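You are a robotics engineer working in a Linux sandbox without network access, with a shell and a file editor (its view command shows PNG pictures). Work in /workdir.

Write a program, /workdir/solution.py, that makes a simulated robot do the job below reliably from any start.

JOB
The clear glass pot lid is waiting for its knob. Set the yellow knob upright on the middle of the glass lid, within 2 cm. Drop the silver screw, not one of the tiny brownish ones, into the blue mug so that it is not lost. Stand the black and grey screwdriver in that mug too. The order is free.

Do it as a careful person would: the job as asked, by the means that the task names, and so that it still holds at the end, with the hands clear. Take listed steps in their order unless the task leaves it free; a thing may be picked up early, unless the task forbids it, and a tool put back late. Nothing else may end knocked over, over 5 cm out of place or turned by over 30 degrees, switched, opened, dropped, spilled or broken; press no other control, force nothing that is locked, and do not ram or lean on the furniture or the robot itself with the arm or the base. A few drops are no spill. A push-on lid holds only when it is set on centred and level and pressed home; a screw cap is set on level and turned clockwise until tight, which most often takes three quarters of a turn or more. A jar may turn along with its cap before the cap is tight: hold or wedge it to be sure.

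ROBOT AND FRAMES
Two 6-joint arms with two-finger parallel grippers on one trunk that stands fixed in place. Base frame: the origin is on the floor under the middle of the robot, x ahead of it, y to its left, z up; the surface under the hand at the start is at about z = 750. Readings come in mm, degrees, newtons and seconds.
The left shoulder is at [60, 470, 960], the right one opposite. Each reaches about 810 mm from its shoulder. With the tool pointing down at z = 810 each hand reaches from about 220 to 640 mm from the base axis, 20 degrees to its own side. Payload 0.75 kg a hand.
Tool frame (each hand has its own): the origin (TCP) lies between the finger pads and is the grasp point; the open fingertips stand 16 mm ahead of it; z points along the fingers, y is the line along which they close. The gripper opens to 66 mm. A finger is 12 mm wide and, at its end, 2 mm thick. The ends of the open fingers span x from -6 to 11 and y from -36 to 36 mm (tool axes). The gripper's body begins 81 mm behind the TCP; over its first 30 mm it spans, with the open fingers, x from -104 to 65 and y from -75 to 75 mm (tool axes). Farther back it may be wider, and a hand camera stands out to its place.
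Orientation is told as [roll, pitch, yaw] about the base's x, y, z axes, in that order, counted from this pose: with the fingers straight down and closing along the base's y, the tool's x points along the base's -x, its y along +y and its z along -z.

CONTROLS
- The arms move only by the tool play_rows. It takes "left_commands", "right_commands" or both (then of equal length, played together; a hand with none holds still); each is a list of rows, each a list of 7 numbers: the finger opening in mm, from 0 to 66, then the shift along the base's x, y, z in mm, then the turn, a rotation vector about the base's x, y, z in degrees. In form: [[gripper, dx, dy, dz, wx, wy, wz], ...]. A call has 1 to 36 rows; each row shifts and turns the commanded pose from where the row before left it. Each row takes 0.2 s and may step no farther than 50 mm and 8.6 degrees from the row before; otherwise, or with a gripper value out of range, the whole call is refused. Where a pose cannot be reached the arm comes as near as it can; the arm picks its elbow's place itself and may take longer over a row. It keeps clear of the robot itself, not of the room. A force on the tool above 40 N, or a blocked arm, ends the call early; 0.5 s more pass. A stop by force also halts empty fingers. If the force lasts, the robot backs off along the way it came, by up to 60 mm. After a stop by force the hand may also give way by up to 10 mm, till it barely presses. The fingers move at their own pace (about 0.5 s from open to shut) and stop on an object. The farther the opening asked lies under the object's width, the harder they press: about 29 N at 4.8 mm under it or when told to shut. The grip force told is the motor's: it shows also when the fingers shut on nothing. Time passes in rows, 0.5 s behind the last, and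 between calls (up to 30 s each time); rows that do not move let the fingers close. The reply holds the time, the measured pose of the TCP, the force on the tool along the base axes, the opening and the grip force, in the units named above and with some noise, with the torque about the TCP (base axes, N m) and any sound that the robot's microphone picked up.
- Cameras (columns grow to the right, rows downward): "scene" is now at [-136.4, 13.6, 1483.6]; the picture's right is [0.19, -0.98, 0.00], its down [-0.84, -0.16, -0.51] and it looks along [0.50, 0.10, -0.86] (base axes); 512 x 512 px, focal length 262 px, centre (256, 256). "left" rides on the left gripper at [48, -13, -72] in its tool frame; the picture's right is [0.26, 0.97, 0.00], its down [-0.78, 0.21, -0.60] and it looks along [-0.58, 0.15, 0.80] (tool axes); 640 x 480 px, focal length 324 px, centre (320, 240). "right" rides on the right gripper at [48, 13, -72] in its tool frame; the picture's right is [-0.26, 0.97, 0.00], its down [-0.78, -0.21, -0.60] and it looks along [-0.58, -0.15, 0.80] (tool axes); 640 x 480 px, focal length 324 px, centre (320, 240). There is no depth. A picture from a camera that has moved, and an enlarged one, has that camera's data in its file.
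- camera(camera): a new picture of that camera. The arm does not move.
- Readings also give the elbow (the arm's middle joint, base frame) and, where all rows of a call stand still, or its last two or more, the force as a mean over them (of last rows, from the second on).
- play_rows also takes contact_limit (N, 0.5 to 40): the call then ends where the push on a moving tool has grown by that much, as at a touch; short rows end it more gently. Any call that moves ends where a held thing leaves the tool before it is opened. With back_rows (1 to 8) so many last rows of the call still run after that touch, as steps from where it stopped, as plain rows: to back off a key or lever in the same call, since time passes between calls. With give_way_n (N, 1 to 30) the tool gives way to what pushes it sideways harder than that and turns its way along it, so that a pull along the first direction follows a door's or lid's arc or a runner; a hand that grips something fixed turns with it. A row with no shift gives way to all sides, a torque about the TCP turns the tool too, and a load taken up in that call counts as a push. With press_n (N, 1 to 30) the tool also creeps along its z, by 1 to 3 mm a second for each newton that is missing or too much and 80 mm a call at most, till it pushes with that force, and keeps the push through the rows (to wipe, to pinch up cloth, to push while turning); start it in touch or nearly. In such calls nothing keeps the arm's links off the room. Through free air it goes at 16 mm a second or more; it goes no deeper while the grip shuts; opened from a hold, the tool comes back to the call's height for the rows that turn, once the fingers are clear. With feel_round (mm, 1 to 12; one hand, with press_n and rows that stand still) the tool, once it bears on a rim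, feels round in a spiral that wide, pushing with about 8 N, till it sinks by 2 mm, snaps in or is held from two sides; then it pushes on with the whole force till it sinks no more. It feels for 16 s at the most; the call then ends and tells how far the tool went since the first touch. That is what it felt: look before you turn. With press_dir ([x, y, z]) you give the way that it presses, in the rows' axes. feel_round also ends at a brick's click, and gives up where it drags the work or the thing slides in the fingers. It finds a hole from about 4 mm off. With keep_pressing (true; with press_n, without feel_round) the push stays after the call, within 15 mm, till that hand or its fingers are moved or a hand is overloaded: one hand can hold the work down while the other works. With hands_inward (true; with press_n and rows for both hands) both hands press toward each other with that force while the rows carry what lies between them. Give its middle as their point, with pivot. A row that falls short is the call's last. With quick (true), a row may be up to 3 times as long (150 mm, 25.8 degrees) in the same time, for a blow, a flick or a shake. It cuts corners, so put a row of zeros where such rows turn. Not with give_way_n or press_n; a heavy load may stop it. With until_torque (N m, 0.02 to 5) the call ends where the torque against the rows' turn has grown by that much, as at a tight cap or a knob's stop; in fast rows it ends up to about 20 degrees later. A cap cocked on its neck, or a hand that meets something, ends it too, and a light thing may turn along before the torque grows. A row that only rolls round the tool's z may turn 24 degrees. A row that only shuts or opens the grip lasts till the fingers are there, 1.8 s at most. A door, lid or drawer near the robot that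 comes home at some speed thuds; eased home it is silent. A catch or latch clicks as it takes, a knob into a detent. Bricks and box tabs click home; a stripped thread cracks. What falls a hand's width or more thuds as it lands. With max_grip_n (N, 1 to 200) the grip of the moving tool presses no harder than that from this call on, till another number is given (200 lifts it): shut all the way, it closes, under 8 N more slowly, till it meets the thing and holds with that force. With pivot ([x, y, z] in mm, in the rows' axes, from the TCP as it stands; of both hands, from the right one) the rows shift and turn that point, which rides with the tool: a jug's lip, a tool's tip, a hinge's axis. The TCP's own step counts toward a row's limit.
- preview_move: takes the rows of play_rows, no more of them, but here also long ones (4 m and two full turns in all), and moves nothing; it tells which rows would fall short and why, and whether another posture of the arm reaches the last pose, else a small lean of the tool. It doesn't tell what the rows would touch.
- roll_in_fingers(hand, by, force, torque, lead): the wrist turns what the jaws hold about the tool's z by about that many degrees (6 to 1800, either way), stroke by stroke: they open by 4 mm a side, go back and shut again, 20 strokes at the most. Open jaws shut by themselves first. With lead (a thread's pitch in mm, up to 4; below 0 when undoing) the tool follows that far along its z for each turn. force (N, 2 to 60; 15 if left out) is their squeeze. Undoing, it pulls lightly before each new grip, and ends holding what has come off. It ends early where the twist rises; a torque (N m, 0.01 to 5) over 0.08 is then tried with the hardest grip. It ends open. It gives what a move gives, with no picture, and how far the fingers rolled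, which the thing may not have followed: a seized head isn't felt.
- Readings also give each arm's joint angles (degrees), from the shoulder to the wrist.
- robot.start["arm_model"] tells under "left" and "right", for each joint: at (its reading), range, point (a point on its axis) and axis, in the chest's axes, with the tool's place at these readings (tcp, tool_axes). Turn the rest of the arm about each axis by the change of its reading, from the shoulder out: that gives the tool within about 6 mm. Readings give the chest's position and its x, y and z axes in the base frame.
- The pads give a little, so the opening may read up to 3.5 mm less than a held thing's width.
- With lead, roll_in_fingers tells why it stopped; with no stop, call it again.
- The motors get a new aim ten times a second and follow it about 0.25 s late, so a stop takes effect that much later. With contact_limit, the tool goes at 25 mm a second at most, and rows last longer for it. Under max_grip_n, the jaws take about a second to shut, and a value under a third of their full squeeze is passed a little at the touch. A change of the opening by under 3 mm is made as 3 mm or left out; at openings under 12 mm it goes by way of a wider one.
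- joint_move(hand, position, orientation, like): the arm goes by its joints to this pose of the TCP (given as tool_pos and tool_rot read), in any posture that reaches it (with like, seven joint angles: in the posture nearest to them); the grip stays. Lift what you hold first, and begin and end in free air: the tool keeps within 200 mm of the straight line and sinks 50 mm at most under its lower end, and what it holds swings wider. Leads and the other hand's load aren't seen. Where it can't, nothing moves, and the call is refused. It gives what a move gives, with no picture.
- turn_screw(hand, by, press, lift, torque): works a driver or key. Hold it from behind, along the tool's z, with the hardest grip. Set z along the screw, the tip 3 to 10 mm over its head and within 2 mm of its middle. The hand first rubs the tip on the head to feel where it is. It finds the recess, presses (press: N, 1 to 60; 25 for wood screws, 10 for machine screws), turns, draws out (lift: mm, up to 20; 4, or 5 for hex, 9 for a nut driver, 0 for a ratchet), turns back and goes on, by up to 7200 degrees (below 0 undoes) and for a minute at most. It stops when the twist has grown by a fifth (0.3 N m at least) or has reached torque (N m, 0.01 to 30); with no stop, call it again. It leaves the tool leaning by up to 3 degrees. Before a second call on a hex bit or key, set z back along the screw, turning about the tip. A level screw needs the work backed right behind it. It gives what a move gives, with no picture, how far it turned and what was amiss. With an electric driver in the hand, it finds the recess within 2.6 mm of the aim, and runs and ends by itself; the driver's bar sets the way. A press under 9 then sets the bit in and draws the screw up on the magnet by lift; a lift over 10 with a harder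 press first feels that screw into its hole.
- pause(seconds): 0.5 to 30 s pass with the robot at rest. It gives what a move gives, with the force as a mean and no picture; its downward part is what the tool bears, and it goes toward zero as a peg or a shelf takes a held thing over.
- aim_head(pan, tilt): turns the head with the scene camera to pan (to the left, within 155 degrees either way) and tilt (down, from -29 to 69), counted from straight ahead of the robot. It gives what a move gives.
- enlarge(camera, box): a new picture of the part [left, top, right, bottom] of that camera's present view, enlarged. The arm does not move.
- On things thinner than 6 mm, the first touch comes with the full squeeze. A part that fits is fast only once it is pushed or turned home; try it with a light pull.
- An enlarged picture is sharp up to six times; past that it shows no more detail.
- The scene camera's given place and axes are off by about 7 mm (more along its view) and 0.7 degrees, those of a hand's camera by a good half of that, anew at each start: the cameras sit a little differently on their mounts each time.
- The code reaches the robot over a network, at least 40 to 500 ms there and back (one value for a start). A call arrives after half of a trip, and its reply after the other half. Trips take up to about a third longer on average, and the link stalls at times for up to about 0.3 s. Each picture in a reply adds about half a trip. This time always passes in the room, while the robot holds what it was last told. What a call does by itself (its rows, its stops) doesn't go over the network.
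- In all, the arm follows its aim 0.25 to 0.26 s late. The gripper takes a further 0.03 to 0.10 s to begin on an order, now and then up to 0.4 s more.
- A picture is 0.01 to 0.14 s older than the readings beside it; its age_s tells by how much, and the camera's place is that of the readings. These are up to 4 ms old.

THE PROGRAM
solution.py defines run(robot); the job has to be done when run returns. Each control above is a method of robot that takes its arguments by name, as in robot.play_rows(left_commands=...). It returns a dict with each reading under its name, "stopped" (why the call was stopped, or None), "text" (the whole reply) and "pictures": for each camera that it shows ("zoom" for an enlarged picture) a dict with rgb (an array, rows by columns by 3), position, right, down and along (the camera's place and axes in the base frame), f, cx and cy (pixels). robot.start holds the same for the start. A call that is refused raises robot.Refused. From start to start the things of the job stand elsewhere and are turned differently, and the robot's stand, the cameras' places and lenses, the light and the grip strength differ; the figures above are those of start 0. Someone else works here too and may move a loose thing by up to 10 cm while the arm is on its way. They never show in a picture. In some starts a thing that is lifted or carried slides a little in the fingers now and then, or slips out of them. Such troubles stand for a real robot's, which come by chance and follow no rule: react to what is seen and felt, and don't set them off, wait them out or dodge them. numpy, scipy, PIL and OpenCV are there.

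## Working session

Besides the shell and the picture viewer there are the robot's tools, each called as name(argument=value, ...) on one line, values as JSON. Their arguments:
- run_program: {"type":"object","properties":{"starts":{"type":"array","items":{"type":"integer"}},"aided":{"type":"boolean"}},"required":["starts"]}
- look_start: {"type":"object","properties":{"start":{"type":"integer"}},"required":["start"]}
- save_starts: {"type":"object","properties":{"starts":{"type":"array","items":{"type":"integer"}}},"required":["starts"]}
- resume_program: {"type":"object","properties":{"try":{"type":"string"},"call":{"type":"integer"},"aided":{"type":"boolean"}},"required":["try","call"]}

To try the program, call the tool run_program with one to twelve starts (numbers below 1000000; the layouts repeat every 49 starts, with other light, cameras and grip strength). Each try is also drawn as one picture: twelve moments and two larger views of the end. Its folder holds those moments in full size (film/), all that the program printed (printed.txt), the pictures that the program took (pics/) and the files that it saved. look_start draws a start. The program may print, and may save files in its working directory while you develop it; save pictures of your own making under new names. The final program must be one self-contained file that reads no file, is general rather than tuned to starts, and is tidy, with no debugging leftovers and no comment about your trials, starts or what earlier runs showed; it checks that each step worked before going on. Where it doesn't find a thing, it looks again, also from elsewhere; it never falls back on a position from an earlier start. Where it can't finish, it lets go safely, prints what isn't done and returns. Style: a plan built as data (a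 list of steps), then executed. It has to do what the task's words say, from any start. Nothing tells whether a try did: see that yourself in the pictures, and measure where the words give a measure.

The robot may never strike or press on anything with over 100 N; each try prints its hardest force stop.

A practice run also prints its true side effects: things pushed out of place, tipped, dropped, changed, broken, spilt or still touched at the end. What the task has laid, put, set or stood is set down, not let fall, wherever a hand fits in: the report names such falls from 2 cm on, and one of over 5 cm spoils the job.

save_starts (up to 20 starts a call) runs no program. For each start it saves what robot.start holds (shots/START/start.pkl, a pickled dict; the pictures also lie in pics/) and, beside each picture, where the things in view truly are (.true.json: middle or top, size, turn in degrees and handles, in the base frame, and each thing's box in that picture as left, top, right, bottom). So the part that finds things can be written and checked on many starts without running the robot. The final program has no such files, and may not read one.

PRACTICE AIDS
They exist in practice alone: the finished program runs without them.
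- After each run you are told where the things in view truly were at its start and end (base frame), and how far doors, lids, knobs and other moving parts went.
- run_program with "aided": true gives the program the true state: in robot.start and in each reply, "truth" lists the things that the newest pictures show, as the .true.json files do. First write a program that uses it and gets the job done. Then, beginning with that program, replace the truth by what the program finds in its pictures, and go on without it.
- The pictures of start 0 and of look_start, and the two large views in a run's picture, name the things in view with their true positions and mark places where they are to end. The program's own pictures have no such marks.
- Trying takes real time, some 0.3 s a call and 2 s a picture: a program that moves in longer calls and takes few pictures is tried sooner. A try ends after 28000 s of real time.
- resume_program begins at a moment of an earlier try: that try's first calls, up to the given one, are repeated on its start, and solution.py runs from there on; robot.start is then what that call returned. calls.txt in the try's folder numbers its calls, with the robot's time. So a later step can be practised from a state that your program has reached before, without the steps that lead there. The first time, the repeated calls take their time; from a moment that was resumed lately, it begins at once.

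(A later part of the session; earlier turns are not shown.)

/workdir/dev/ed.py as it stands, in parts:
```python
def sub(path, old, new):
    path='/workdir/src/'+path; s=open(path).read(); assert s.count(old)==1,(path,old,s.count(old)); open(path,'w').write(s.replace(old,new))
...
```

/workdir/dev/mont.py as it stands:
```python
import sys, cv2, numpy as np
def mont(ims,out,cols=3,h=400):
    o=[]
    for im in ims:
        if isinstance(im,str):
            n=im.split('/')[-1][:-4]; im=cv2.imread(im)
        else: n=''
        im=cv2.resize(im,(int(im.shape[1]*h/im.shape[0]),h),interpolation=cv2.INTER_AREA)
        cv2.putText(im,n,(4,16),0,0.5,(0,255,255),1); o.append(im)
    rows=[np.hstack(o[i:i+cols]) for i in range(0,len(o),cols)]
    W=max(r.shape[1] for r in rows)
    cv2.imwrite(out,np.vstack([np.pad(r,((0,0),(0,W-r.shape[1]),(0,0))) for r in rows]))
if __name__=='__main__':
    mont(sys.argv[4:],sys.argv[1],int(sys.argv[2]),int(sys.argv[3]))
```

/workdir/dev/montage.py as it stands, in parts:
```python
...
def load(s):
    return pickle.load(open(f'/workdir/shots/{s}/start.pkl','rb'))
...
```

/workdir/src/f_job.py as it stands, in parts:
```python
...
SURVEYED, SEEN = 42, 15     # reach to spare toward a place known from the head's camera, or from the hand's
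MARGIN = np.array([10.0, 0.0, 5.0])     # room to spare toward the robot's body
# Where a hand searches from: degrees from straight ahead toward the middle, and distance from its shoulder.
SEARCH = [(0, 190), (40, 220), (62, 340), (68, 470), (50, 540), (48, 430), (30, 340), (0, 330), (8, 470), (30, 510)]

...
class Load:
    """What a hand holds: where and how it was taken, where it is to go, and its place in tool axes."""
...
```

```bash
cd /workdir && sed -n 940,1377p solution.py
```

```text
def along_fingers(point, rot, height):
    """Slide a point the way that the fingers run, to a height."""
    return point + rot[:, 2] * (height - point[2]) / rot[2, 2]


def standing_height(rot, opening):
    """The TCP's height at which the lowest corner of the open fingertips stands on the bench."""
    return TABLE + opening / 2 * abs(rot[2, 1]) + 5 * abs(rot[2, 0]) - (rot @ PINCH)[2]


def look_from(point, rot, height):
    """The TCP's place at a height from which a point lies ahead of the fingers, well in the camera's view."""
    behind = along_fingers(point, rot, height)
    return at_height(behind + 0.15 * np.linalg.norm(behind - point) * rot[:, 0], height)


def descent(arm, pos, rot, hover):
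    """The postures on the way down to a pose, or None unless all leave the wrist some play."""
    postures = []
    for point in (look_from(pos, rot, hover), look_from(pos, rot, (hover + 2 * pos[2]) / 3), pos):
        joints = arm.chain.posture(point, rot)
        if joints is None or abs(joints[5]) > 166 or joints[4] < 15:
            return None
        postures.append(joints)
    return postures


def pinching(point, rot):
    """The TCP's place that puts the middle of the fingertips at a point."""
    return point - rot @ PINCH


def leaning(angles):
    return (angles[1] / 10) ** 2 + 2 * (angles[2] / 10) ** 2


def chosen(choice, what):
    """The angles of a choice that must have succeeded."""
    if not choice:
        raise Trouble(f"the {what} is out of reach")
    return choice[1]


# ---------------------------------------------------------------- the knob

KNOB_CARRY = TABLE + 72
KNOB_PINCH = 7.0       # height of the fingertips over the knob's foot
KNOB_TILT = 10         # how far from level the knob may be as it is set down


def knob_foot(point, lid):
    """The height of what the knob stands on: the bench or the lid's dome."""
    return TABLE + (LID_TOP - TABLE) * max(0.0, 1 - (flat_distance(point, lid.point) / 80) ** 2)


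def over_lid(job, arm, lid, room, pitches, held_pitch, slack):
    """How the hand can come down on the lid, leaning as nearly as it did when it took the knob."""
    pos = at_height(lid.point, LID_TOP + KNOB_PINCH + TIP)

    def cost(angles):
        return ((angles[1] - held_pitch) / 5) ** 2 + room.crowding(pos, tool_frame(*angles), 36)

    return chosen(job.choose(arm, pos, product(YAWS, pitches, [0]), cost, slack, KNOB_CARRY + 25), "lid")


def opening_for(knob, angles):
    """The fingers may close askew to the ridge, which then turns between them but needs more room."""
    return 30 + abs(wrapped(2 * (angles[0] - bearing(knob.axis)))) / 8


def knob_grasp(job, arm, knob, room, lid_pitch, slack):
    """A hold on the ridge that clears what is around, with about the lean that the lid needs."""
    point = knob.point + (KNOB_PINCH - 3) * UP

    def cost(angles):
        rot, opening = tool_frame(*angles), opening_for(knob, angles)
        mismatch = max(lid_pitch - angles[1], 0) / 3
        crowding = room.crowding(pinching(point, rot), rot, opening + 6)
        return leaning(angles) + ((opening - 30) / 4) ** 2 + mismatch ** 2 + crowding

    yaws = [bearing(knob.axis) + turned + off for turned in (0, 180) for off in range(-45, 46, 15)]
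    choices = product(yaws, range(lid_pitch - KNOB_TILT, lid_pitch + 21, 5), [-10, 0, 10])
    return chosen(job.choose(arm, point + TIP * UP, choices, cost, slack), "knob")


def pick_knob(job):
    lid, surveyed = job.locate(find_lid, "lid"), job.locate(find_knob, "knob")
    foot = knob_foot(job.picture.cast(surveyed.point, LID_TOP - 5), lid)
    surveyed.point = job.picture.cast(surveyed.point, foot + 3)
    room = job.room((surveyed.point, 45), (lid.point, 92))
    arm, finder = job.nearest_arm(lid.point), partial(find_knob, foot=foot)
    lid_pitch = over_lid(job, arm, lid, room, range(0, 41, 5), 0, SURVEYED)[1]
    arm.grip = WIDE
    angles = knob_grasp(job, arm, surveyed, room, lid_pitch, SURVEYED)
    knob = job.home_in(arm, finder, "knob", surveyed, angles, [TRAVEL])
    room.align(surveyed, knob)
    angles = knob_grasp(job, arm, knob, room, lid_pitch, SEEN)
    knob = job.home_in(arm, finder, "knob", knob, angles, [foot + 120, foot + 62])
    rot, arm.grip = tool_frame(*angles), opening_for(knob, angles)
    pos = pinching(at_height(knob.point, foot + KNOB_PINCH + 15 * abs(rot[2, 1])), rot)
    arm.go(pos + 24 * UP, rot, within=2)
    arm.go(pos + 11 * UP, rot, pace=10, within=2)
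    arm.touch_down(36)
    arm.go(arm.pos + 2.5 * UP, rot)
    job.take(arm, "knob", replace(knob, point=at_height(knob.point, foot)), lid, (6, 22), angles, KNOB_CARRY)


def set_knob(job):
    arm, surveyed, pitch = job.load.arm, job.load.target, job.load.angles[1]
    room, pitches = job.room((surveyed.point, 92)), range(pitch - KNOB_TILT, pitch + KNOB_TILT + 1, 5)
    finder, lid = partial(find_lid, scales=(0.98, 1.0, 1.02)), surveyed
    for slack in (SURVEYED, SEEN):
        angles = over_lid(job, arm, lid, room, pitches, pitch, slack)
        before, lid = lid, job.home_in(arm, finder, "lid", lid, angles, [KNOB_CARRY + 4], aside=-20)
        room.align(before, lid)
    rot = tool_frame(*angles)
    job.lay_down(at_height(lid.point, LID_TOP) - rot @ job.load.offset, rot)


def knob_is_set(job):
    lid = find_lid(job.picture, BENCH, BENCH_HALF)
    knob = lid and find_knob(job.picture, lid.point, 80, LID_TOP)
    return bool(knob) and knob.score > 0.6 and flat_distance(knob.point, lid.point) < 13


# ---------------------------------------------------------------- the screw

SCREW_OPENING, SCREW_STRADDLE = 28.0, 19.0
SCREW_SQUEEZE = 7.5         # a hard pinch that is a little off can flick the screw away
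SCREW_LOOK = TRAVEL - 15
RELAY_CARRY = TABLE + 70
INTO_MUG = MUG_TOP - 38     # height of the fingertips when the screw is let go


def over_mug(job, arm, mug, slack):
    """How the hand can dip into the mug. It leans, so that the screw lands on its side."""
    pos = at_height(mug.point, MUG_TOP - 10)
    return job.choose(arm, pos, product(YAWS, [14, 20, 26], [0]), leaning, slack, MUG_TOP + 90)


def screw_grasp(job, arm, screw, room, slack):
    """A lying screw is pinched across its axis, a standing one from any side."""
    lying = abs(screw.axis[2]) < 0.7
    yaws = [bearing(screw.axis) + turned + off for turned in (0, 180) for off in (-12, 0, 12)] if lying else YAWS
    point = at_height(screw.point, TABLE)

    def cost(angles):
        rot = tool_frame(*angles)
        askew = (wrapped(2 * (angles[0] - bearing(screw.axis))) / 24) ** 2 + abs(angles[2]) if lying else 0
        return leaning(angles) + askew + room.crowding(pinching(point, rot), rot, SCREW_OPENING)

    choices = product(yaws, [-20, -10, 0, 8, 16, 24], [-14, -7, 0, 7, 14])
    return job.choose(arm, point + TIP * UP, choices, cost, slack)


def straddle_screw(job, arm, screw, follower, rot):
    """Stand the fingertips on the bench, close on either side of the screw's head.

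    Each touch tells how high the bench lies by the arm's readings, and so what the picture means."""
    def astride(screw, rot, height):
        seat = PINCH[0] - 4 * rot[2, 0] * (abs(screw.axis[2]) < 0.7)
        return along_fingers(screw.point + 0.6 * screw.axis - seat * rot[:, 0], rot, height)

    def look(bench_error):
        picture = job.eyes.hand(arm)
        seen = follower(replace(picture, position=picture.position - bench_error * UP), screw.point)
        if not seen:
            raise Trouble("the screw is not between the fingers")
        return seen

    arm.go(astride(screw, rot, standing_height(rot, arm.grip)) + 22 * UP, rot, pace=12, within=2)
    screw = look(0)
    goal, hover, bench_error = astride(screw, rot, standing_height(rot, arm.grip)), 10, np.inf
    for opening, tolerance in zip([SCREW_OPENING] + 5 * [SCREW_STRADDLE], [0, 1.8, 2.0, 2.3, 2.6, 3.0]):
        arm.go(goal + hover * UP, rot, pace=10, within=1.5)
        if opening != arm.grip:
            arm.set_grip(opening)
        arm.touch_down(36)
        felt = arm.pos[2] - standing_height(arm.rot, arm.width)
        on_bench = felt < bench_error + 2.5
        bench_error = felt if on_bench else bench_error
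        screw = look(bench_error)
        miss = at_height(astride(screw, arm.rot, arm.pos[2] - felt) - arm.pos, 0)
        if on_bench and np.linalg.norm(miss) < tolerance:
            return replace(screw, point=screw.point + bench_error * UP)
        if opening == SCREW_STRADDLE and abs(miss @ rot[:, 1]) > 7:
            raise Trouble("the screw has got under a finger")
        goal, hover = at_height(goal, arm.pos[2]) + 0.8 * miss, 6
        arm.go(arm.pos + hover * UP, rot, pace=10)
    raise Trouble("the fingers would not settle around the screw")


def pinch_screw(job, arm, surveyed, angles, room, mug, carried_at):
    """Home in on the screw, feel for the bench around it, and pinch it by the head."""
    arm.grip = WIDE
    try:
        screw = job.home_in(arm, find_screw_closely, "screw", surveyed, angles, [SCREW_LOOK])
    except Gone:
        job.doubted_spots.append(surveyed.point)
        raise
    room.align(surveyed, screw)
    angles = chosen(screw_grasp(job, arm, screw, room, SEEN), "screw")
    rot, follower, arm.grip = tool_frame(*angles), ScrewFollower(), SCREW_OPENING
    screw = job.home_in(arm, find_screw_closely, "screw", screw, angles, [SCREW_LOOK], aside=15)
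    screw = job.home_in(arm, follower, "screw", screw, angles, [TABLE + 95, TABLE + 55], aside=12)
    screw = straddle_screw(job, arm, screw, follower, rot)
    arm.bear_down()
    job.take(arm, "screw", screw, mug, (1.5, 17), angles, carried_at, squeeze=SCREW_SQUEEZE)


def relay_spot(giver, taker, room):
    """A roomy place nearby, with a clear way there, that both hands reach with upright fingers."""
    def cost(spot):
        beside, above = room.clearance(spot + np.array([[0, 0, -TIP], [0, 0, 70]]))
        on_the_way = room.clearance(np.linspace(giver.pos, at_height(spot, RELAY_CARRY), 12))
        crowding = 4 * ramp(beside, 55, 15) ** 2 + 2 * ramp(above, 120, 50) ** 2 + ramp(on_the_way, 60, 20).sum()
        stretch = sum(ramp(flat_distance(spot, arm.chain.shoulder), limit, limit + 40) ** 2
                      for arm, limit in ((giver, 570), (taker, 535)))
        return crowding + 2 * stretch + flat_distance(spot, giver.pos) / 600

    return min((np.array([x, y, TABLE + TIP]) for x in range(240, 460, 20) for y in range(-100, 101, 20)), key=cost)


def relay_screw(job, giver, taker, room):
    """Lay the screw down where the other hand can take it."""
    spot = relay_spot(giver, taker, room)

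    def cost(angles):
        return leaning(angles) + room.crowding(spot, tool_frame(*angles), 30)

    rot = tool_frame(*chosen(job.choose(giver, spot, product(YAWS, [0, 8, 16], [0]), cost, 0), "other hand"))
    giver.travel(at_height(spot, RELAY_CARRY), rot)
    job.lay_down(spot + 2 * UP, rot)
    job.survey()


def pick_screw(job):
    """Take the screw with a hand that reaches the mug; the other hand brings it nearer if need be."""
    for _ in range(4):
        mug = job.locate(find_mug, "mug")
        takers = [arm for arm in job.arms if over_mug(job, arm, mug, SURVEYED)]
        if not takers:
            raise Trouble("the mug is out of reach")
        screw = job.locate(partial(find_screw, doubted=job.doubted_spots), "silver screw", find_screw_closely)
        room = job.room((screw.point, 14))
        grasps = {arm: grasp for arm in job.arms if (grasp := screw_grasp(job, arm, screw, room, SURVEYED))}
        if not grasps:
            job.doubted_spots.append(screw.point)
            continue
        arm = min(grasps, key=lambda arm: grasps[arm][0] + 25 * (arm not in takers))
        pinch_screw(job, arm, screw, grasps[arm][1], room, mug, SCREW_LOOK if arm in takers else RELAY_CARRY)
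        if arm in takers:
            return
        relay_screw(job, arm, takers[0], room)
    raise Trouble("the screw could not be brought within reach of the mug")


def drop_screw(job):
    arm, mug = job.load.arm, job.load.target
    for slack, height in ((SURVEYED, MUG_TOP + 90), (SEEN, MUG_TOP + 45)):
        angles = chosen(over_mug(job, arm, mug, slack), "mug")
        mug = job.home_in(arm, find_mug, "mug", mug, angles, [height])
    rot = tool_frame(*angles)
    along = rot[:, 2] / -rot[2, 2]
    outside = pinching(mug.point - 16 * along, rot)
    arm.go(outside, rot, within=3)
    arm.go(pinching(mug.point + (MUG_TOP - INTO_MUG) * along, rot), rot, pace=12)
    job.release(arm.width + 9)
    arm.go(outside, rot, pace=15)


def views_into(job, mug):
    """Pictures of the mug's floor from a hand, from one side after another, each with the mug as it shows there."""
    arm = job.nearest_arm(mug.point)
    arm.grip, azimuth = WIDE, bearing(mug.point - arm.chain.shoulder)
    for yaw in azimuth + np.array([0, 70, 140, -70, -140]):
        frames = [tool_frame(yaw, pitch) for pitch in (-15, -25, -35)]
        poses = [(at_height(mug.point - rot @ CAMERA, MUG_TOP + 50), rot) for rot in frames]
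        pose = next((pose for pose in poses if arm.chain.posture(*pose) is not None), None)
        if pose:
            arm.travel(*pose)
            picture = job.eyes.hand(arm)
            if seen := find_mug(picture, mug.point, 100):
                mug = seen
                yield picture, mug


def screw_is_in_mug(job):
    return any(speck_in_mug(*view) > 0.14 for view in views_into(job, job.locate(find_mug, "mug")))


# ---------------------------------------------------------------- the screwdriver

DRIVER_LEAN = 8.0
DRIVER_CARRY = TABLE + 235      # even a handle that sags in the fingers clears the mug from here


def driver_grasp(job, arm, driver, room, slack):
    """The handle lies on the camera's side of the fingers, and they lean toward it where they can."""
    point = at_height(driver.point, TABLE + 3)

    def cost(angles):
        rot = tool_frame(*angles)
        askew = (angles[0] - bearing(driver.axis)) / 4
        return leaning(np.add(angles, [0, 20, 0])) + askew ** 2 + room.crowding(pinching(point, rot), rot, 30)

    choices = product(bearing(driver.axis) + np.array([-14, 0, 14]), range(-20, 11, 5), range(-30, 31, 10))
    return chosen(job.choose(arm, point + TIP * UP, choices, cost, slack), "screwdriver")


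def pick_driver(job):
    mug, surveyed = job.locate(find_mug, "mug"), job.locate(find_driver, "screwdriver")
    arm = job.nearest_arm(mug.point)
    room = job.room(*[(surveyed.point + along * surveyed.axis, 12) for along in range(-24, 80, 12)])
    arm.grip = WIDE
    angles = driver_grasp(job, arm, surveyed, room, SURVEYED)
    driver = job.home_in(arm, find_driver, "screwdriver", surveyed, angles, [TRAVEL])
    if driver.axis @ surveyed.axis < np.cos(np.radians(20)):
        raise Trouble("the screwdriver has been turned")
    room.align(surveyed, driver)
    angles = driver_grasp(job, arm, driver, room, SEEN)
    rot, arm.grip = tool_frame(*angles), 30
    driver = job.home_in(arm, find_driver, "screwdriver", driver, angles, [TABLE + 120, TABLE + 62])
    pos = along_fingers(driver.point - PINCH[0] * rot[:, 0], rot, standing_height(rot, arm.grip))
    arm.go(pos + 22 * UP, rot, within=3)
    arm.go(pos + 9 * UP, rot, pace=10, within=2)
    arm.touch_down(36)
    arm.bear_down()
    job.take(arm, "screwdriver", driver, mug, (1.5, 12), angles, DRIVER_CARRY)


def upright_frame(job, arm, hover):
    """The hand's yaw and frame that hold the screwdriver handle down, leaning a little away from the hand.

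    The hand comes from the side: that keeps its wrist from straightening and the head camera's view free."""
    azimuth, view = bearing(hover - arm.chain.shoulder), bearing(hover - job.picture.position)
    options = []
    for yaw in azimuth + np.arange(-60, 61, 10):
        rot = tool_frame(yaw, 90 - DRIVER_LEAN + job.load.angles[1])
        track = [arm.joints]
        for pos in (hover, at_height(hover, MUG_FLOOR + BUTT), hover - 80 * rot[:, 2]):
            leg = track and arm.chain.line(track[-1], pos, rot, 30)
            track = leg and track + leg
        if track and all(map(arm.chain.allows, track)):
            straightest = min(abs(joints[4]) for joints in track)
            cost = 8 * ramp(straightest, 35, 10) ** 2 + ((abs(wrapped(yaw - view)) - 80) / 25) ** 2
            options.append((cost + ((yaw - azimuth) / 60) ** 2, yaw, rot))
    if not options:
        raise Trouble("the hand cannot turn the screwdriver upright over the mug")
    return min(options)[1:]


def stand_driver(job):
    arm, mug, load = job.load.arm, job.load.target, job.load
    axis = tool_frame(*load.angles).T @ heading(load.angles[0])
    hover = at_height(mug.point, MUG_TOP + BUTT + 28)
    yaw, rot = upright_frame(job, arm, hover)
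    wanted = turn(DRIVER_LEAN * heading(yaw + 90)) @ UP
    arm.go(hover - rot @ load.offset + BUTT * at_height(wanted, 0), rot, pace=22)
    for _ in range(6):
        job.check_load()
        picture = job.eyes.head(mug.point + 75 * UP, 90)
        grip = arm.pos + arm.rot @ load.offset
        driver = find_held_driver(picture, job.picture, grip, arm.rot @ axis, arm.rot[:, 1])
        mug = find_mug(picture, mug.point, 150)
        if not driver or not mug:
            raise Trouble("the screwdriver and the mug are not both in view")
        butt = driver.point - BUTT * driver.axis
        miss = at_height(mug.point - 4 * heading(yaw), MUG_TOP + 28) - butt
        swing = np.degrees(np.cross(driver.axis, wanted) @ rot[:, 1])
        if flat_distance(miss, [0, 0]) < 5 and abs(swing) < 9:
            break
        righting = turn(swing * (abs(swing) >= 9) * rot[:, 1])
        held, rot = arm.pos - butt, righting @ rot
        arm.go(butt + miss + righting @ held, rot, within=2.5)
    else:
        raise Trouble("the screwdriver would not line up with the mug")
    resting = arm.pos + (MUG_FLOOR - butt[2]) * UP + at_height(miss, 0)
    arm.go(at_height(resting, arm.pos[2] - 45), rot, pace=10)
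    arm.go(resting + 24 * UP, rot, pace=12, within=3)
    job.check_load()
    arm.touch_down(56)
    job.release(36)
    arm.go(arm.pos - 60 * rot[:, 2], pace=10)
    arm.go(at_height(arm.pos - 30 * rot[:, 2], TABLE + 280))


def driver_stands(job):
    """The screwdriver is gone from the bench, and its handle shows in the mug's mouth."""
    return change_in_mouth(job.first_picture, job.picture) > 0.11 and not find_driver(job.picture, BENCH, BENCH_HALF)


# ---------------------------------------------------------------- the plan

@dataclass
class Step:
    goal: str
    pick: callable
    place: callable
    is_done: callable


KNOB_STEP = Step("the knob stands on the middle of the lid", pick_knob, set_knob, knob_is_set)
PLAN = [
    KNOB_STEP,
    Step("the silver screw is in the mug", pick_screw, drop_screw, screw_is_in_mug),
    Step("the screwdriver stands in the mug", pick_driver, stand_driver, driver_stands),
]
ATTEMPTS = 7


def carry_out(job, step):
    """Try a step until a fresh look shows that it is done."""
    picked = done = False
    for _ in range(ATTEMPTS):
        if done or not job.ready:
            break
        with job.allowing_setbacks():
            step.pick(job)
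            picked = True
            step.place(job)
        job.start_afresh()
        with job.allowing_setbacks():
            done = picked and job.ready and step.is_done(job)
        if job.ready and not all(arm.parked for arm in job.arms):
            job.start_afresh()
    return done


def run(robot):
    job = Job(robot)
    job.start_afresh()
    done = {step.goal: carry_out(job, step) for step in PLAN}
    if job.ready and not knob_is_set(job):
        done[KNOB_STEP.goal] = carry_out(job, KNOB_STEP)
    for goal, reached in done.items():
        print(("Done: " if reached else "NOT done: ") + goal)
```

```bash
cd /workdir && ls runs/031_start40 runs/031_start40/film; cat runs/031_start40/printed.txt; sed -n 185,210p runs/031_start40/calls.txt | cut -c1-260
```

```text
runs/031_start40:
calls.txt
film
film.png
pics
printed.txt
solution.py

runs/031_start40/film:
00_0s.png
01_18s.png
02_35s.png
03_59s.png
04_79s.png
05_103s.png
06_120s.png
07_152s.png
08_184s.png
09_231s.png
10_272s.png
11_325s.png
Setback: the load slipped out of the fingers.
Done: the knob stands on the middle of the lid
Done: the silver screw is in the mug
Done: the screwdriver stands in the mug
185 211.5 s play_rows
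186 212.7 s play_rows
187 213.9 s play_rows
188 215.0 s play_rows
189 216.2 s play_rows
190 217.4 s play_rows
191 217.4 s camera
192 218.6 s play_rows
193 221.0 s play_rows
194 222.2 s play_rows
195 224.2 s play_rows
196 226.3 s play_rows
197 226.4 s preview_move
198 227.6 s play_rows
199 230.9 s play_rows
200 232.1 s play_rows
201 233.9 s play_rows
202 237.2 s play_rows
203 237.3 s enlarge
204 237.4 s enlarge
205 237.5 s enlarge
206 237.6 s enlarge
207 237.7 s enlarge
208 237.8 s enlarge
209 243.6 s play_rows
210 243.6 s camera
```

```bash
cd /workdir && cat runs/033_start40/solution.py; cat runs/033_start40/printed.txt; cp runs/033_start40/solution.py /workdir/dev/probe_width.py; cp dev/probe_width.py solution.py
```

```text
def run(robot):
    def say(tag, r):
        print(tag, r.get('right_tool_pos'), 'width', r.get('right_width'), 'grip', r.get('right_gripper_force'), r.get('stopped'),
              [(t['centre'], t.get('tilt')) for t in r.get('truth') or [] if t['name'] == 'silver screw'])
    say('start', robot.start)
    say('camera', robot.camera(camera='right'))
    say('pause', robot.pause(seconds=0.5))
start [481.6, -253.4, 934.4] width 4.4 grip 7.5 None [([481.0, -252.0, 930.0], 11)]
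camera None width None grip None None [([481.0, -252.0, 930.0], 11)]
pause [481.5, -253.4, 934.5] width 4.4 grip 8.0 None [([481.0, -252.0, 930.0], 11)]
```

View /workdir/runs/031_start40/film/09_231s.png

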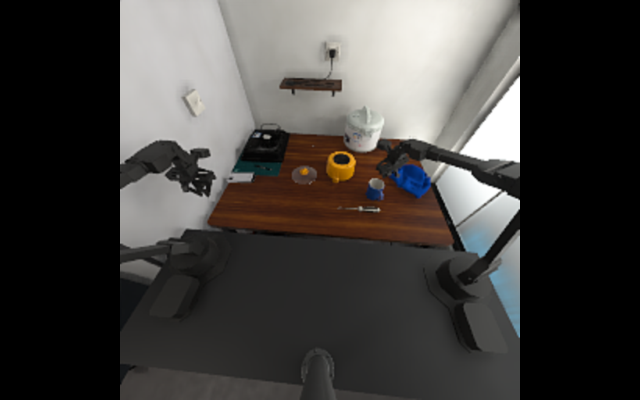

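resume_program(try="031_start40", call=200, aided=true)

```text
start 40: the program ran to its end; ended at 233 s after 2 calls; force stops 0; side effects: none; picture: runs/034_start40/film.png
truly, at the start (base frame, mm): lid knob middle [488.0, 291.0, 762.0], turned -5.0 degrees; glass lid middle [640.0, 162.0, 761.0], turned 125.0 degrees; silver screw middle [364.0, 88.0, 757.0], turned -179.0 degrees; mug middle [494.0, -251.0, 797.0], turned -159.0 degrees; cross-head screwdriver middle [400.0, -152.0, 762.0], turned 0.0 degrees; round base cover middle [691.0, -58.0, 848.0], turned -90.0 degrees; electric pot middle [660.0, -59.0, 802.0], turned -90.0 degrees; pot switch middle [720.0, 23.0, 826.0], turned to -12.0 degrees (shut -12.0, open 12.0)
truly, at the end (base frame, mm): lid knob middle [643.0, 162.0, 783.0], turned -32.0 degrees; glass lid middle [640.0, 162.0, 761.0], turned 125.0 degrees; silver screw middle [521.0, -245.0, 760.0], turned 169.0 degrees; mug middle [494.0, -251.0, 797.0], turned -159.0 degrees; cross-head screwdriver middle [400.0, -152.0, 762.0], turned 0.0 degrees; tiny screw middle [649.0, -340.0, 752.0], turned -15.0 degrees; round base cover middle [691.0, -58.0, 848.0], turned -90.0 degrees; electric pot middle [660.0, -59.0, 802.0], turned -90.0 degrees; microfibre cloth middle [646.0, -480.0, 772.0], its own corners [[676.0, -392.0, 753.0], [758.0, -560.0, 757.0], [616.0, -561.0, 759.0], [588.0, -400.0, 753.0]], 38% lying open; lid latch middle [863.0, -209.0, 922.0], turned to -0.0 degrees (shut 0.0, open 60.0); power bank middle [566.0, 529.0, 762.0], turned -85.0 degrees; power bank button middle [576.0, 587.0, 775.0], slid to -0.0 (shut 0.0, open 1.0)
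truly, parts that move: pot switch turns from -12 (shut) to 12 (open) degrees: -12 at the start, -12 to -12 on the way, -12 at the end; power bank button slides from 0 (shut) to 1 (open) mm: -0 at the start, -0 to -0 on the way, -0 at the end; lid latch turns from 0 (shut) to 60 (open) degrees: -0 at the start, -0 to -0 on the way, -0 at the end
start [481.5, -253.4, 934.7] width 15.4 grip 0.1 None [([521.0, -245.0, 760.0], 79)]
camera None width None grip None None [([521.0, -245.0, 760.0], 79)]
pause [481.5, -253.4, 934.8] width 15.4 grip 0.0 None [([521.0, -245.0, 760.0], 79)]
```

```bash
cd /workdir && grep -n "least_width\|widths" src/*.py && cat dev/ed.py && cat mk.sh && ls runs | sed 's/.*_start//' | sort -n | uniq | tr '\n' ' ' && ls shots | sort -n | tr '\n' ' '
```

```text
src/f_job.py:17:    least_width: float
src/f_job.py:123:    def take(self, arm, what, find, target, widths, angles, carried_at, squeeze=FULL_SQUEEZE):
src/f_job.py:126:        if not widths[0] < arm.width < widths[1]:
src/f_job.py:129:        self.load = Load(arm, widths[0], arm.pos, angles, arm.joints, target, offset)
src/f_job.py:136:        if self.load and self.load.arm.width < self.load.least_width:
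def sub(path, old, new):
    path='/workdir/src/'+path; s=open(path).read(); assert s.count(old)==1,(path,old,s.count(old)); open(path,'w').write(s.replace(old,new))
def between(path, a, b, new):
    path='/workdir/src/'+path; s=open(path).read(); i=s.index(a); j=s.index(b,i) if b else len(s); open(path,'w').write(s[:i]+new+s[j:])
#!/bin/bash
cd /workdir; cat src/[a-h]_*.py "$@" > solution.py; python3 -m py_compile solution.py && wc -l solution.py
0 1 2 3 4 5 6 7 8 9 10 11 12 13 14 15 16 17 18 19 20 21 22 23 24 25 26 27 28 29 30 31 32 33 34 35 36 37 38 39 40 41 42 43 44 50 54 57 58 59 63 64 66 69 71 73 74 75 77 78 79 81 113 115 124 126 130 0 1 2 3 4 5 6 7 8 9 10 11 12 13 14 15 16 17 18 19 20 21 22 23 24 25 26 27 28 29 30 31 32 33 34 
```

```bash
cd /workdir && python3 - <<'E'
import sys; sys.path.insert(0,'dev')
from ed import sub
sub('f_job.py', "    least_width: float\n", "")
sub('f_job.py', "Load(arm, widths[0], arm.pos,", "Load(arm, arm.pos,")
sub('f_job.py', "self.load.arm.width < self.load.least_width:", "self.load.arm.width < EMPTY:")
sub('f_job.py', "MARGIN = np.array([10.0, 0.0, 5.0])     # room to spare toward the robot's body\n",
 "MARGIN = np.array([10.0, 0.0, 5.0])     # room to spare toward the robot's body\nEMPTY = 0.6                 # the pads give, so fingers that read wider than this may still hold something\n")
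E
./mk.sh && diff final_candidate_1.py solution.py; python3 -m pyflakes solution.py 2>&1 | head; awk 'length>120' solution.py | wc -l; grep -rh "width" runs/02[5-9]*/printed.txt | head -5
```

```text
1377 solution.py
766a767
> EMPTY = 0.6                 # the pads give, so fingers that read wider than this may still hold something
776d776
<     least_width: float
888c888
<         self.load = Load(arm, widths[0], arm.pos, angles, arm.joints, target, offset)
---
>         self.load = Load(arm, arm.pos, angles, arm.joints, target, offset)
895c895
<         if self.load and self.load.arm.width < self.load.least_width:
---
>         if self.load and self.load.arm.width < EMPTY:
python3.13: No module named pyflakes
0
```

```bash
cd /workdir && cat dev/trace.py | head -70; cat dev/inmug.py
```

```text
import pickle, traceback
np.set_printoptions(precision=1, suppress=True, linewidth=200)
LOG, TRUTH, CALLS, STEPS = [], {}, [0], []
_print, _out = print, open('trace.txt', 'w')
def print(*a, **k):
    k.pop('file', None); _print(*a, **k, file=_out, flush=True)
    if not str(a[0]).startswith((' ','Done')): _print(*a, **k)
class Spy:
    def __init__(self, robot): self._r = robot; self.start = robot.start; self.Refused = robot.Refused; self._note(robot.start)
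    def _note(self, r):
        for t in r.get('truth') or []:
            old = TRUTH.get(t['name']); TRUTH[t['name']] = t
            if old and t['name'] != 'tiny screw' and (np.linalg.norm(np.subtract(old['centre'], t['centre'])) > 2.5 or abs(old.get('tilt',0)-t.get('tilt',0)) > 5):
                print(f"      [{CALLS[0]}] true {t['name']} {t['centre']} yaw {t.get('yaw')} tilt {t.get('tilt')}")
    def __getattr__(self, name):
        f = getattr(self._r, name)
        def call(**k):
            CALLS[0] += 1; r = f(**k); self._note(r)
            if r.get('stopped'): print(f"      [{CALLS[0]}] stopped", r['stopped'][:80], {k: r[k] for k in r if k.endswith(('t_force', 'tool_pos', 'angles'))})
            if 'ound' in r.get('text', ''): print(f"      [{CALLS[0]}]", [l for l in r['text'].splitlines() if 'ound' in l])
            return r
        return call
def _wrap(owner, name, after):
    f = getattr(owner, name) if not isinstance(owner, dict) else owner[name]
    def g(*a, **k):
        r = f(*a, **k); after(r, *a); return r
    owner.__setitem__(name, g) if isinstance(owner, dict) else setattr(owner, name, g)
def _who(): return [f.name for f in traceback.extract_stack() if f.name not in ('g', 'call', '<lambda>', '_who', '_pic')][-3:]
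def _pic(p, arm=None):
    ok, jpg = cv2.imencode('.png', p.rgb)
    LOG.append((CALLS[0], _who(), dict(p.__dict__, rgb=jpg, free=np.packbits(p.free)), arm and (arm.name, arm.pos, arm.rot, arm.width), dict(TRUTH)))
_wrap(Eyes, 'head', lambda r, *a: _pic(r))
_wrap(Eyes, 'hand', lambda r, s, arm: _pic(r, arm))
def _show(name):
    def after(r, *a):
        if _who()[-2] not in ('room', 'find_screw_closely'): print(f"   [{CALLS[0]}] {name}", r and f"{r.point} ax {r.axis} s{r.score:.2f} v{r.in_view:.2f}")
    return after
for _n in ('find_knob', 'find_lid', 'find_mug', 'find_driver', 'find_screw', 'find_screw_closely', 'find_held_driver'): _wrap(globals(), _n, _show(_n))
_wrap(Job, 'choose', lambda r, s, arm, *a: print(f"   choose {arm.name}", r and f'{r[0]:.1f} {np.array(r[1])}'))
_wrap(Arm, 'touch_down', lambda r, arm, *a: print(f"   [{CALLS[0]}] touch {r} {arm.pos} z/lag/F", *STEPS[-7:]) or STEPS.clear())
_wrap(Arm, 'set_grip', lambda r, arm, g: print(f"   [{CALLS[0]}] grip {arm.name} {g:.0f} -> {arm.width} at {arm.pos}"))
_wrap(globals(), 'upright_frame', lambda r, job, arm, h: print(f'   upright yaw {r[0]:.0f} az {bearing(h - arm.chain.shoulder):.0f}'))
_wrap(globals(), 'speck_in_mug', lambda r, *a: print(f'   [{CALLS[0]}] speck {r:.3f}'))
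_wrap(globals(), 'change_in_mouth', lambda r, *a: print(f'   [{CALLS[0]}] detail {r:.3f}'))
_wrap(Eyes, 'calibrate', lambda r, s, arm, *a: print(f'   [{CALLS[0]}] mount {arm.name}', s.mount_errors[arm]))
_wrap(ScrewFollower, '__call__', lambda r, s, *a: print(f"   [{CALLS[0]}] follow", r and f"{r.point} ax {r.axis} s{r.score:.2f}", s.evidence.round(2).tolist()))
_follow = Arm.follow
def _f(self, track, free=True):
    try: _follow(self, track, free)
    finally:
        m = self.chain.pose(track[-1])[0] - self.pos
        if not free: STEPS.append(f'{self.pos[2]:.1f}/{-m[2]:.0f}/{self.force[2]:.0f}')
        if free and np.linalg.norm(m) > 7: print(f'      [{CALLS[0]}] MISS {self.name} {m} at {self.pos} lead {self.lead[1]} {self.lead[-1]}')
Arm.follow = _f
_run = run
def run(robot):
    try: _run(Spy(robot))
    except Exception: print(traceback.format_exc())
    finally: print(' END', {k: (v['centre'], v.get('tilt')) for k, v in TRUTH.items() if k in ('lid knob', 'glass lid', 'silver screw', 'mug', 'cross-head screwdriver')}); pickle.dump(LOG, open('log.pkl', 'wb'))
_wrap(Arm, 'may_take', lambda r, arm, p: r or print(f'      [{CALLS[0]}] refused posture', p[-1]))
_pinch = Arm.pinch
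def _p(self, squeeze):
    p0 = self.pos; _pinch(self, squeeze); print('   pinch shift (tool axes)', (self.pos - p0) @ self.rot, 'width', self.width)
Arm.pinch = _p
_ah = at_height
def at_height(p, z):
    r = _ah(p, z)
    if isinstance(z, int) and z == 0 and _who()[-2] == 'straddle_screw': print('   straddle miss', r)
import sys,glob,json; sys.path.insert(0,'/workdir/dev')
from mont import mont
import cv2,numpy as np
ims=[]
for run in sys.argv[1:]:
    fs=sorted(glob.glob(f'/workdir/runs/{run}/pics/*.png'),key=lambda f:int(f.split('/')[-1].split('_')[0]))
    kinds=['z' if 'zoom' in f else 'h' for f in fs]
    # a hand picture from high over the mug, last of its group before a survey
    c=[]
    for i,f in enumerate(fs[:-1]):
        if kinds[i]=='h' and kinds[i+1]=='z':
            j=json.load(open(f[:-4]+'.json'))
            if j['along'][2]<-0.9 and j['position'][1]<30 and j['position'][2]>925: c.append(f)
    for f in c[-1:]:
        im=np.uint8(np.clip(cv2.imread(f)[:300,150:490]*1.5,0,255)); cv2.putText(im,run[9:]+' '+f.split('/')[-1][:-4],(4,292),0,.6,(0,255,255),2); ims.append(im)
mont(ims,'/workdir/view/a.png',min(len(ims),5),300)
```

run_program(starts=[45,46,47,48,187,232])

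```text
start 45: the program ran to its end; ended at 353 s after 234 calls; force stops 0; side effects: none; picture: runs/035_start45/film.png
truly, at the start (base frame, mm): lid knob middle [278.0, 444.0, 762.0], turned 15.0 degrees; glass lid middle [392.0, 289.0, 761.0], turned 97.0 degrees; silver screw middle [326.0, 92.0, 757.0], turned 104.0 degrees; mug middle [410.0, -58.0, 797.0], turned -90.0 degrees; cross-head screwdriver middle [300.0, -52.0, 762.0], turned 0.0 degrees; round base cover middle [591.0, 42.0, 848.0], turned -90.0 degrees; black screw middle [591.0, 42.0, 844.0], turned -90.0 degrees; electric pot middle [560.0, 41.0, 802.0], turned -90.0 degrees; click pen middle [572.0, 530.0, 758.0], turned -104.0 degrees; power bank middle [466.0, 630.0, 762.0], turned -85.0 degrees
truly, at the end (base frame, mm): lid knob middle [393.0, 294.0, 783.0], turned -27.0 degrees; glass lid middle [392.0, 289.0, 761.0], turned 97.0 degrees; silver screw middle [411.0, -33.0, 760.0], turned 179.0 degrees; mug middle [410.0, -58.0, 797.0], turned -90.0 degrees; cross-head screwdriver middle [414.0, -69.0, 869.0], turned 13.0 degrees; power bank middle [466.0, 630.0, 762.0], turned -85.0 degrees; microfibre cloth middle [546.0, -380.0, 772.0], its own corners [[576.0, -292.0, 753.0], [658.0, -460.0, 757.0], [516.0, -460.0, 759.0], [488.0, -300.0, 753.0]], 38% lying open; click pen middle [572.0, 530.0, 758.0], turned -104.0 degrees
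truly, parts that move: power bank button slides from 0 (shut) to 1 (open) mm: -0 at the start, -0 to -0 on the way, -0 at the end; lid latch turns from 0 (shut) to 60 (open) degrees: -0 at the start, -0 to -0 on the way, -0 at the end; pot switch turns from -12 (shut) to 12 (open) degrees: -12 at the start, -12 to -12 on the way, -12 at the end; pen button slides from 0 (shut) to 5 (open) mm: -0 at the start, -0 to -0 on the way, -0 at the end; cook lever slides from 0 (shut) to 12 (open) mm: -0 at the start, -0 to -0 on the way, -0 at the end
Done: the knob stands on the middle of the lid
Done: the silver screw is in the mug
Done: the screwdriver stands in the mug

start 46: the program ran to its end; ended at 770 s after 516 calls; force stops 2, the hardest at 45 N; side effects: none; picture: runs/035_start46/film.png
truly, at the start (base frame, mm): lid knob middle [465.0, 261.0, 762.0], turned 55.0 degrees; glass lid middle [623.0, 315.0, 761.0], turned 94.0 degrees; silver screw middle [448.0, 142.0, 757.0], turned 53.0 degrees; mug middle [433.0, 22.0, 797.0], turned 81.0 degrees; cross-head screwdriver middle [350.0, -52.0, 762.0], turned 0.0 degrees; round base cover middle [641.0, 42.0, 848.0], turned -90.0 degrees; black screw middle [641.0, 42.0, 844.0], turned -90.0 degrees; electric pot middle [610.0, 41.0, 802.0], turned -90.0 degrees
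truly, at the end (base frame, mm): lid knob middle [630.0, 310.0, 783.0], turned -14.0 degrees; glass lid middle [623.0, 315.0, 761.0], turned 94.0 degrees; mug middle [467.0, 28.0, 797.0], turned 100.0 degrees; cross-head screwdriver middle [466.0, 3.0, 869.0], turned -97.0 degrees; power bank middle [516.0, 629.0, 762.0], turned -85.0 degrees; microfibre cloth middle [596.0, -380.0, 772.0], its own corners [[626.0, -292.0, 753.0], [708.0, -460.0, 757.0], [566.0, -461.0, 759.0], [538.0, -300.0, 753.0]], 38% lying open; click pen middle [622.0, 530.0, 758.0], turned -104.0 degrees
truly, parts that move: power bank button slides from 0 (shut) to 1 (open) mm: -0 at the start, -0 to -0 on the way, -0 at the end; pot switch turns from -12 (shut) to 12 (open) degrees: -12 at the start, -12 to -12 on the way, -12 at the end; lid latch turns from 0 (shut) to 60 (open) degrees: -0 at the start, -0 to -0 on the way, -0 at the end; cook lever slides from 0 (shut) to 12 (open) mm: -0 at the start, -0 to -0 on the way, -0 at the end
Setback: something is in the left arm's way.
Setback: something is in the left arm's way.
Setback: something is in the left arm's way.
Setback: the left arm was stopped: stopped in row 3 (left hand): the force on the tool passed its limit at 40 N (the readings are from after the stop); the commanded pose is now the measured one.
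Setback: something is in the left arm's way.
Setback: something is in the left arm's way.
Setback: something is in the left arm's way.
Setback: something is in the left arm's way.
Setback: the left arm was stopped: stopped in row 1 (left hand): the force on the tool passed its limit at 45 N (the readings are from after the stop); the commanded pose is now the measured one.
Setback: the load slipped out of the fingers.
Setback: the hand cannot turn the screwdriver upright over the mug.
Setback: the hand cannot turn the screwdriver upright over the mug.
Setback: the hand cannot turn the screwdriver upright over the mug.
Setback: the left arm was stopped: stopped in row 5 (left hand): the held thing left the tool; the commanded pose is now the measured one.
Setback: the load slipped out of the fingers.
Done: the knob stands on the middle of the lid
Done: the silver screw is in the mug
Done: the screwdriver stands in the mug

start 47: the program ran to its end; ended at 417 s after 279 calls; force stops 0; side effects: none; picture: runs/035_start47/film.png
truly, at the start (base frame, mm): lid knob middle [274.0, 278.0, 762.0], turned -126.0 degrees; glass lid middle [438.0, 304.0, 761.0], turned 0.0 degrees; silver screw middle [452.0, 178.0, 757.0], turned -171.0 degrees; mug middle [457.0, -126.0, 797.0], turned -163.0 degrees; cross-head screwdriver middle [300.0, -52.0, 762.0], turned 0.0 degrees; round base cover middle [591.0, 42.0, 848.0], turned -90.0 degrees; electric pot middle [560.0, 41.0, 802.0], turned -90.0 degrees; pot switch middle [620.0, 123.0, 826.0], turned to -12.0 degrees (shut -12.0, open 12.0)
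truly, at the end (base frame, mm): lid knob middle [446.0, 305.0, 783.0], turned -32.0 degrees; glass lid middle [438.0, 304.0, 761.0], turned 0.0 degrees; silver screw middle [477.0, -125.0, 760.0], turned 129.0 degrees; mug middle [457.0, -126.0, 797.0], turned -163.0 degrees; cross-head screwdriver middle [466.0, -119.0, 869.0], turned -23.0 degrees; power bank middle [466.0, 629.0, 762.0], turned -85.0 degrees; microfibre cloth middle [546.0, -380.0, 772.0], its own corners [[576.0, -292.0, 753.0], [658.0, -460.0, 757.0], [516.0, -461.0, 759.0], [488.0, -300.0, 753.0]], 38% lying open; click pen middle [572.0, 530.0, 758.0], turned -104.0 degrees
truly, parts that move: pot switch turns from -12 (shut) to 12 (open) degrees: -12 at the start, -12 to -12 on the way, -12 at the end; power bank button slides from 0 (shut) to 1 (open) mm: -0 at the start, -0 to -0 on the way, -0 at the end; pen button slides from 0 (shut) to 5 (open) mm: -0 at the start, -0 to -0 on the way, -0 at the end; lid latch turns from 0 (shut) to 60 (open) degrees: -0 at the start, -0 to -0 on the way, -0 at the end; rice cooker lid turns from 0 (shut) to 93 (open) degrees: -0 at the start, -0 to -0 on the way, -0 at the end; cook lever slides from 0 (shut) to 12 (open) mm: -0 at the start, -0 to -0 on the way, -0 at the end
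Done: the knob stands on the middle of the lid
Done: the silver screw is in the mug
Done: the screwdriver stands in the mug

start 48: the program ran to its end; ended at 289 s after 228 calls; force stops 0; side effects: none; picture: runs/035_start48/film.png
truly, at the start (base frame, mm): lid knob middle [270.0, 281.0, 762.0], turned -174.0 degrees; glass lid middle [432.0, 281.0, 761.0], turned 63.0 degrees; silver screw middle [404.0, 70.0, 757.0], turned -1.0 degrees; mug middle [473.0, -236.0, 797.0], turned 31.0 degrees; cross-head screwdriver middle [350.0, -152.0, 762.0], turned 0.0 degrees; round base cover middle [641.0, -58.0, 848.0], turned -90.0 degrees; electric pot middle [610.0, -59.0, 802.0], turned -90.0 degrees; pot switch middle [670.0, 23.0, 826.0], turned to -12.0 degrees (shut -12.0, open 12.0)
truly, at the end (base frame, mm): lid knob middle [429.0, 279.0, 783.0], turned -33.0 degrees; glass lid middle [433.0, 281.0, 761.0], turned 63.0 degrees; silver screw middle [485.0, -241.0, 760.0], turned -145.0 degrees; mug middle [473.0, -236.0, 797.0], turned 31.0 degrees; cross-head screwdriver middle [470.0, -218.0, 868.0], turned -6.0 degrees; power bank middle [516.0, 529.0, 762.0], turned -85.0 degrees; microfibre cloth middle [596.0, -480.0, 772.0], its own corners [[626.0, -392.0, 753.0], [708.0, -560.0, 757.0], [566.0, -561.0, 759.0], [538.0, -400.0, 753.0]], 38% lying open; click pen middle [622.0, 430.0, 758.0], turned -104.0 degrees
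truly, parts that move: pot switch turns from -12 (shut) to 12 (open) degrees: -12 at the start, -12 to -12 on the way, -12 at the end; power bank button slides from 0 (shut) to 1 (open) mm: -0 at the start, -0 to -0 on the way, -0 at the end; cook lever slides from 0 (shut) to 12 (open) mm: -0 at the start, -0 to -0 on the way, -0 at the end
Setback: the screw is not where it was.
Done: the knob stands on the middle of the lid
Done: the silver screw is in the mug
Done: the screwdriver stands in the mug

start 187: the program ran to its end; ended at 305 s after 219 calls; force stops 0; side effects: none; picture: runs/035_start187/film.png
truly, at the start (base frame, mm): lid knob middle [488.0, 291.0, 762.0], turned -5.0 degrees; glass lid middle [640.0, 162.0, 761.0], turned 125.0 degrees; silver screw middle [364.0, 88.0, 757.0], turned -179.0 degrees; mug middle [494.0, -251.0, 797.0], turned -159.0 degrees; cross-head screwdriver middle [400.0, -152.0, 762.0], turned 0.0 degrees
truly, at the end (base frame, mm): lid knob middle [646.0, 160.0, 783.0], turned -32.0 degrees; glass lid middle [640.0, 162.0, 761.0], turned 125.0 degrees; mug middle [494.0, -251.0, 797.0], turned -159.0 degrees; cross-head screwdriver middle [528.0, -221.0, 869.0], turned -27.0 degrees; power bank middle [566.0, 529.0, 762.0], turned -85.0 degrees
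truly, parts that move: power bank button slides from 0 (shut) to 1 (open) mm: -0 at the start, -0 to -0 on the way, -0 at the end; cook lever slides from 0 (shut) to 12 (open) mm: -0 at the start, -0 to -0 on the way, -0 at the end; lid latch turns from 0 (shut) to 60 (open) degrees: -0 at the start, -0 to -0 on the way, -0 at the end
Done: the knob stands on the middle of the lid
Done: the silver screw is in the mug
Done: the screwdriver stands in the mug

start 232: the program ran to its end; ended at 336 s after 212 calls; force stops 0; side effects: none; picture: runs/035_start232/film.png
truly, at the start (base frame, mm): lid knob middle [435.0, 365.0, 762.0], turned 121.0 degrees; glass lid middle [517.0, 157.0, 761.0], turned 88.0 degrees; mug middle [460.0, -158.0, 797.0], turned -90.0 degrees; cross-head screwdriver middle [350.0, -152.0, 762.0], turned 0.0 degrees; round base cover middle [641.0, -58.0, 848.0], turned -90.0 degrees; black screw middle [641.0, -58.0, 844.0], turned -90.0 degrees; electric pot middle [610.0, -59.0, 802.0], turned -90.0 degrees; power bank middle [516.0, 530.0, 762.0], turned -85.0 degrees; click pen middle [622.0, 430.0, 758.0], turned -104.0 degrees
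truly, at the end (base frame, mm): lid knob middle [521.0, 151.0, 783.0], turned 153.0 degrees; glass lid middle [517.0, 157.0, 761.0], turned 88.0 degrees; mug middle [460.0, -158.0, 797.0], turned -90.0 degrees; cross-head screwdriver middle [457.0, -139.0, 869.0], turned -1.0 degrees; power bank middle [516.0, 530.0, 762.0], turned -85.0 degrees; microfibre cloth middle [596.0, -480.0, 772.0], its own corners [[626.0, -392.0, 753.0], [708.0, -560.0, 757.0], [566.0, -560.0, 759.0], [538.0, -400.0, 753.0]], 38% lying open; click pen middle [622.0, 430.0, 758.0], turned -104.0 degrees
truly, parts that move: power bank button slides from 0 (shut) to 1 (open) mm: -0 at the start, -0 to -0 on the way, -0 at the end; pen button slides from 0 (shut) to 5 (open) mm: -0 at the start, -0 to -0 on the way, -0 at the end; cook lever slides from 0 (shut) to 12 (open) mm: -0 at the start, -0 to -0 on the way, -0 at the end; pot switch turns from -12 (shut) to 12 (open) degrees: -12 at the start, -12 to -12 on the way, -12 at the end
Done: the knob stands on the middle of the lid
Done: the silver screw is in the mug
Done: the screwdriver stands in the mug
```

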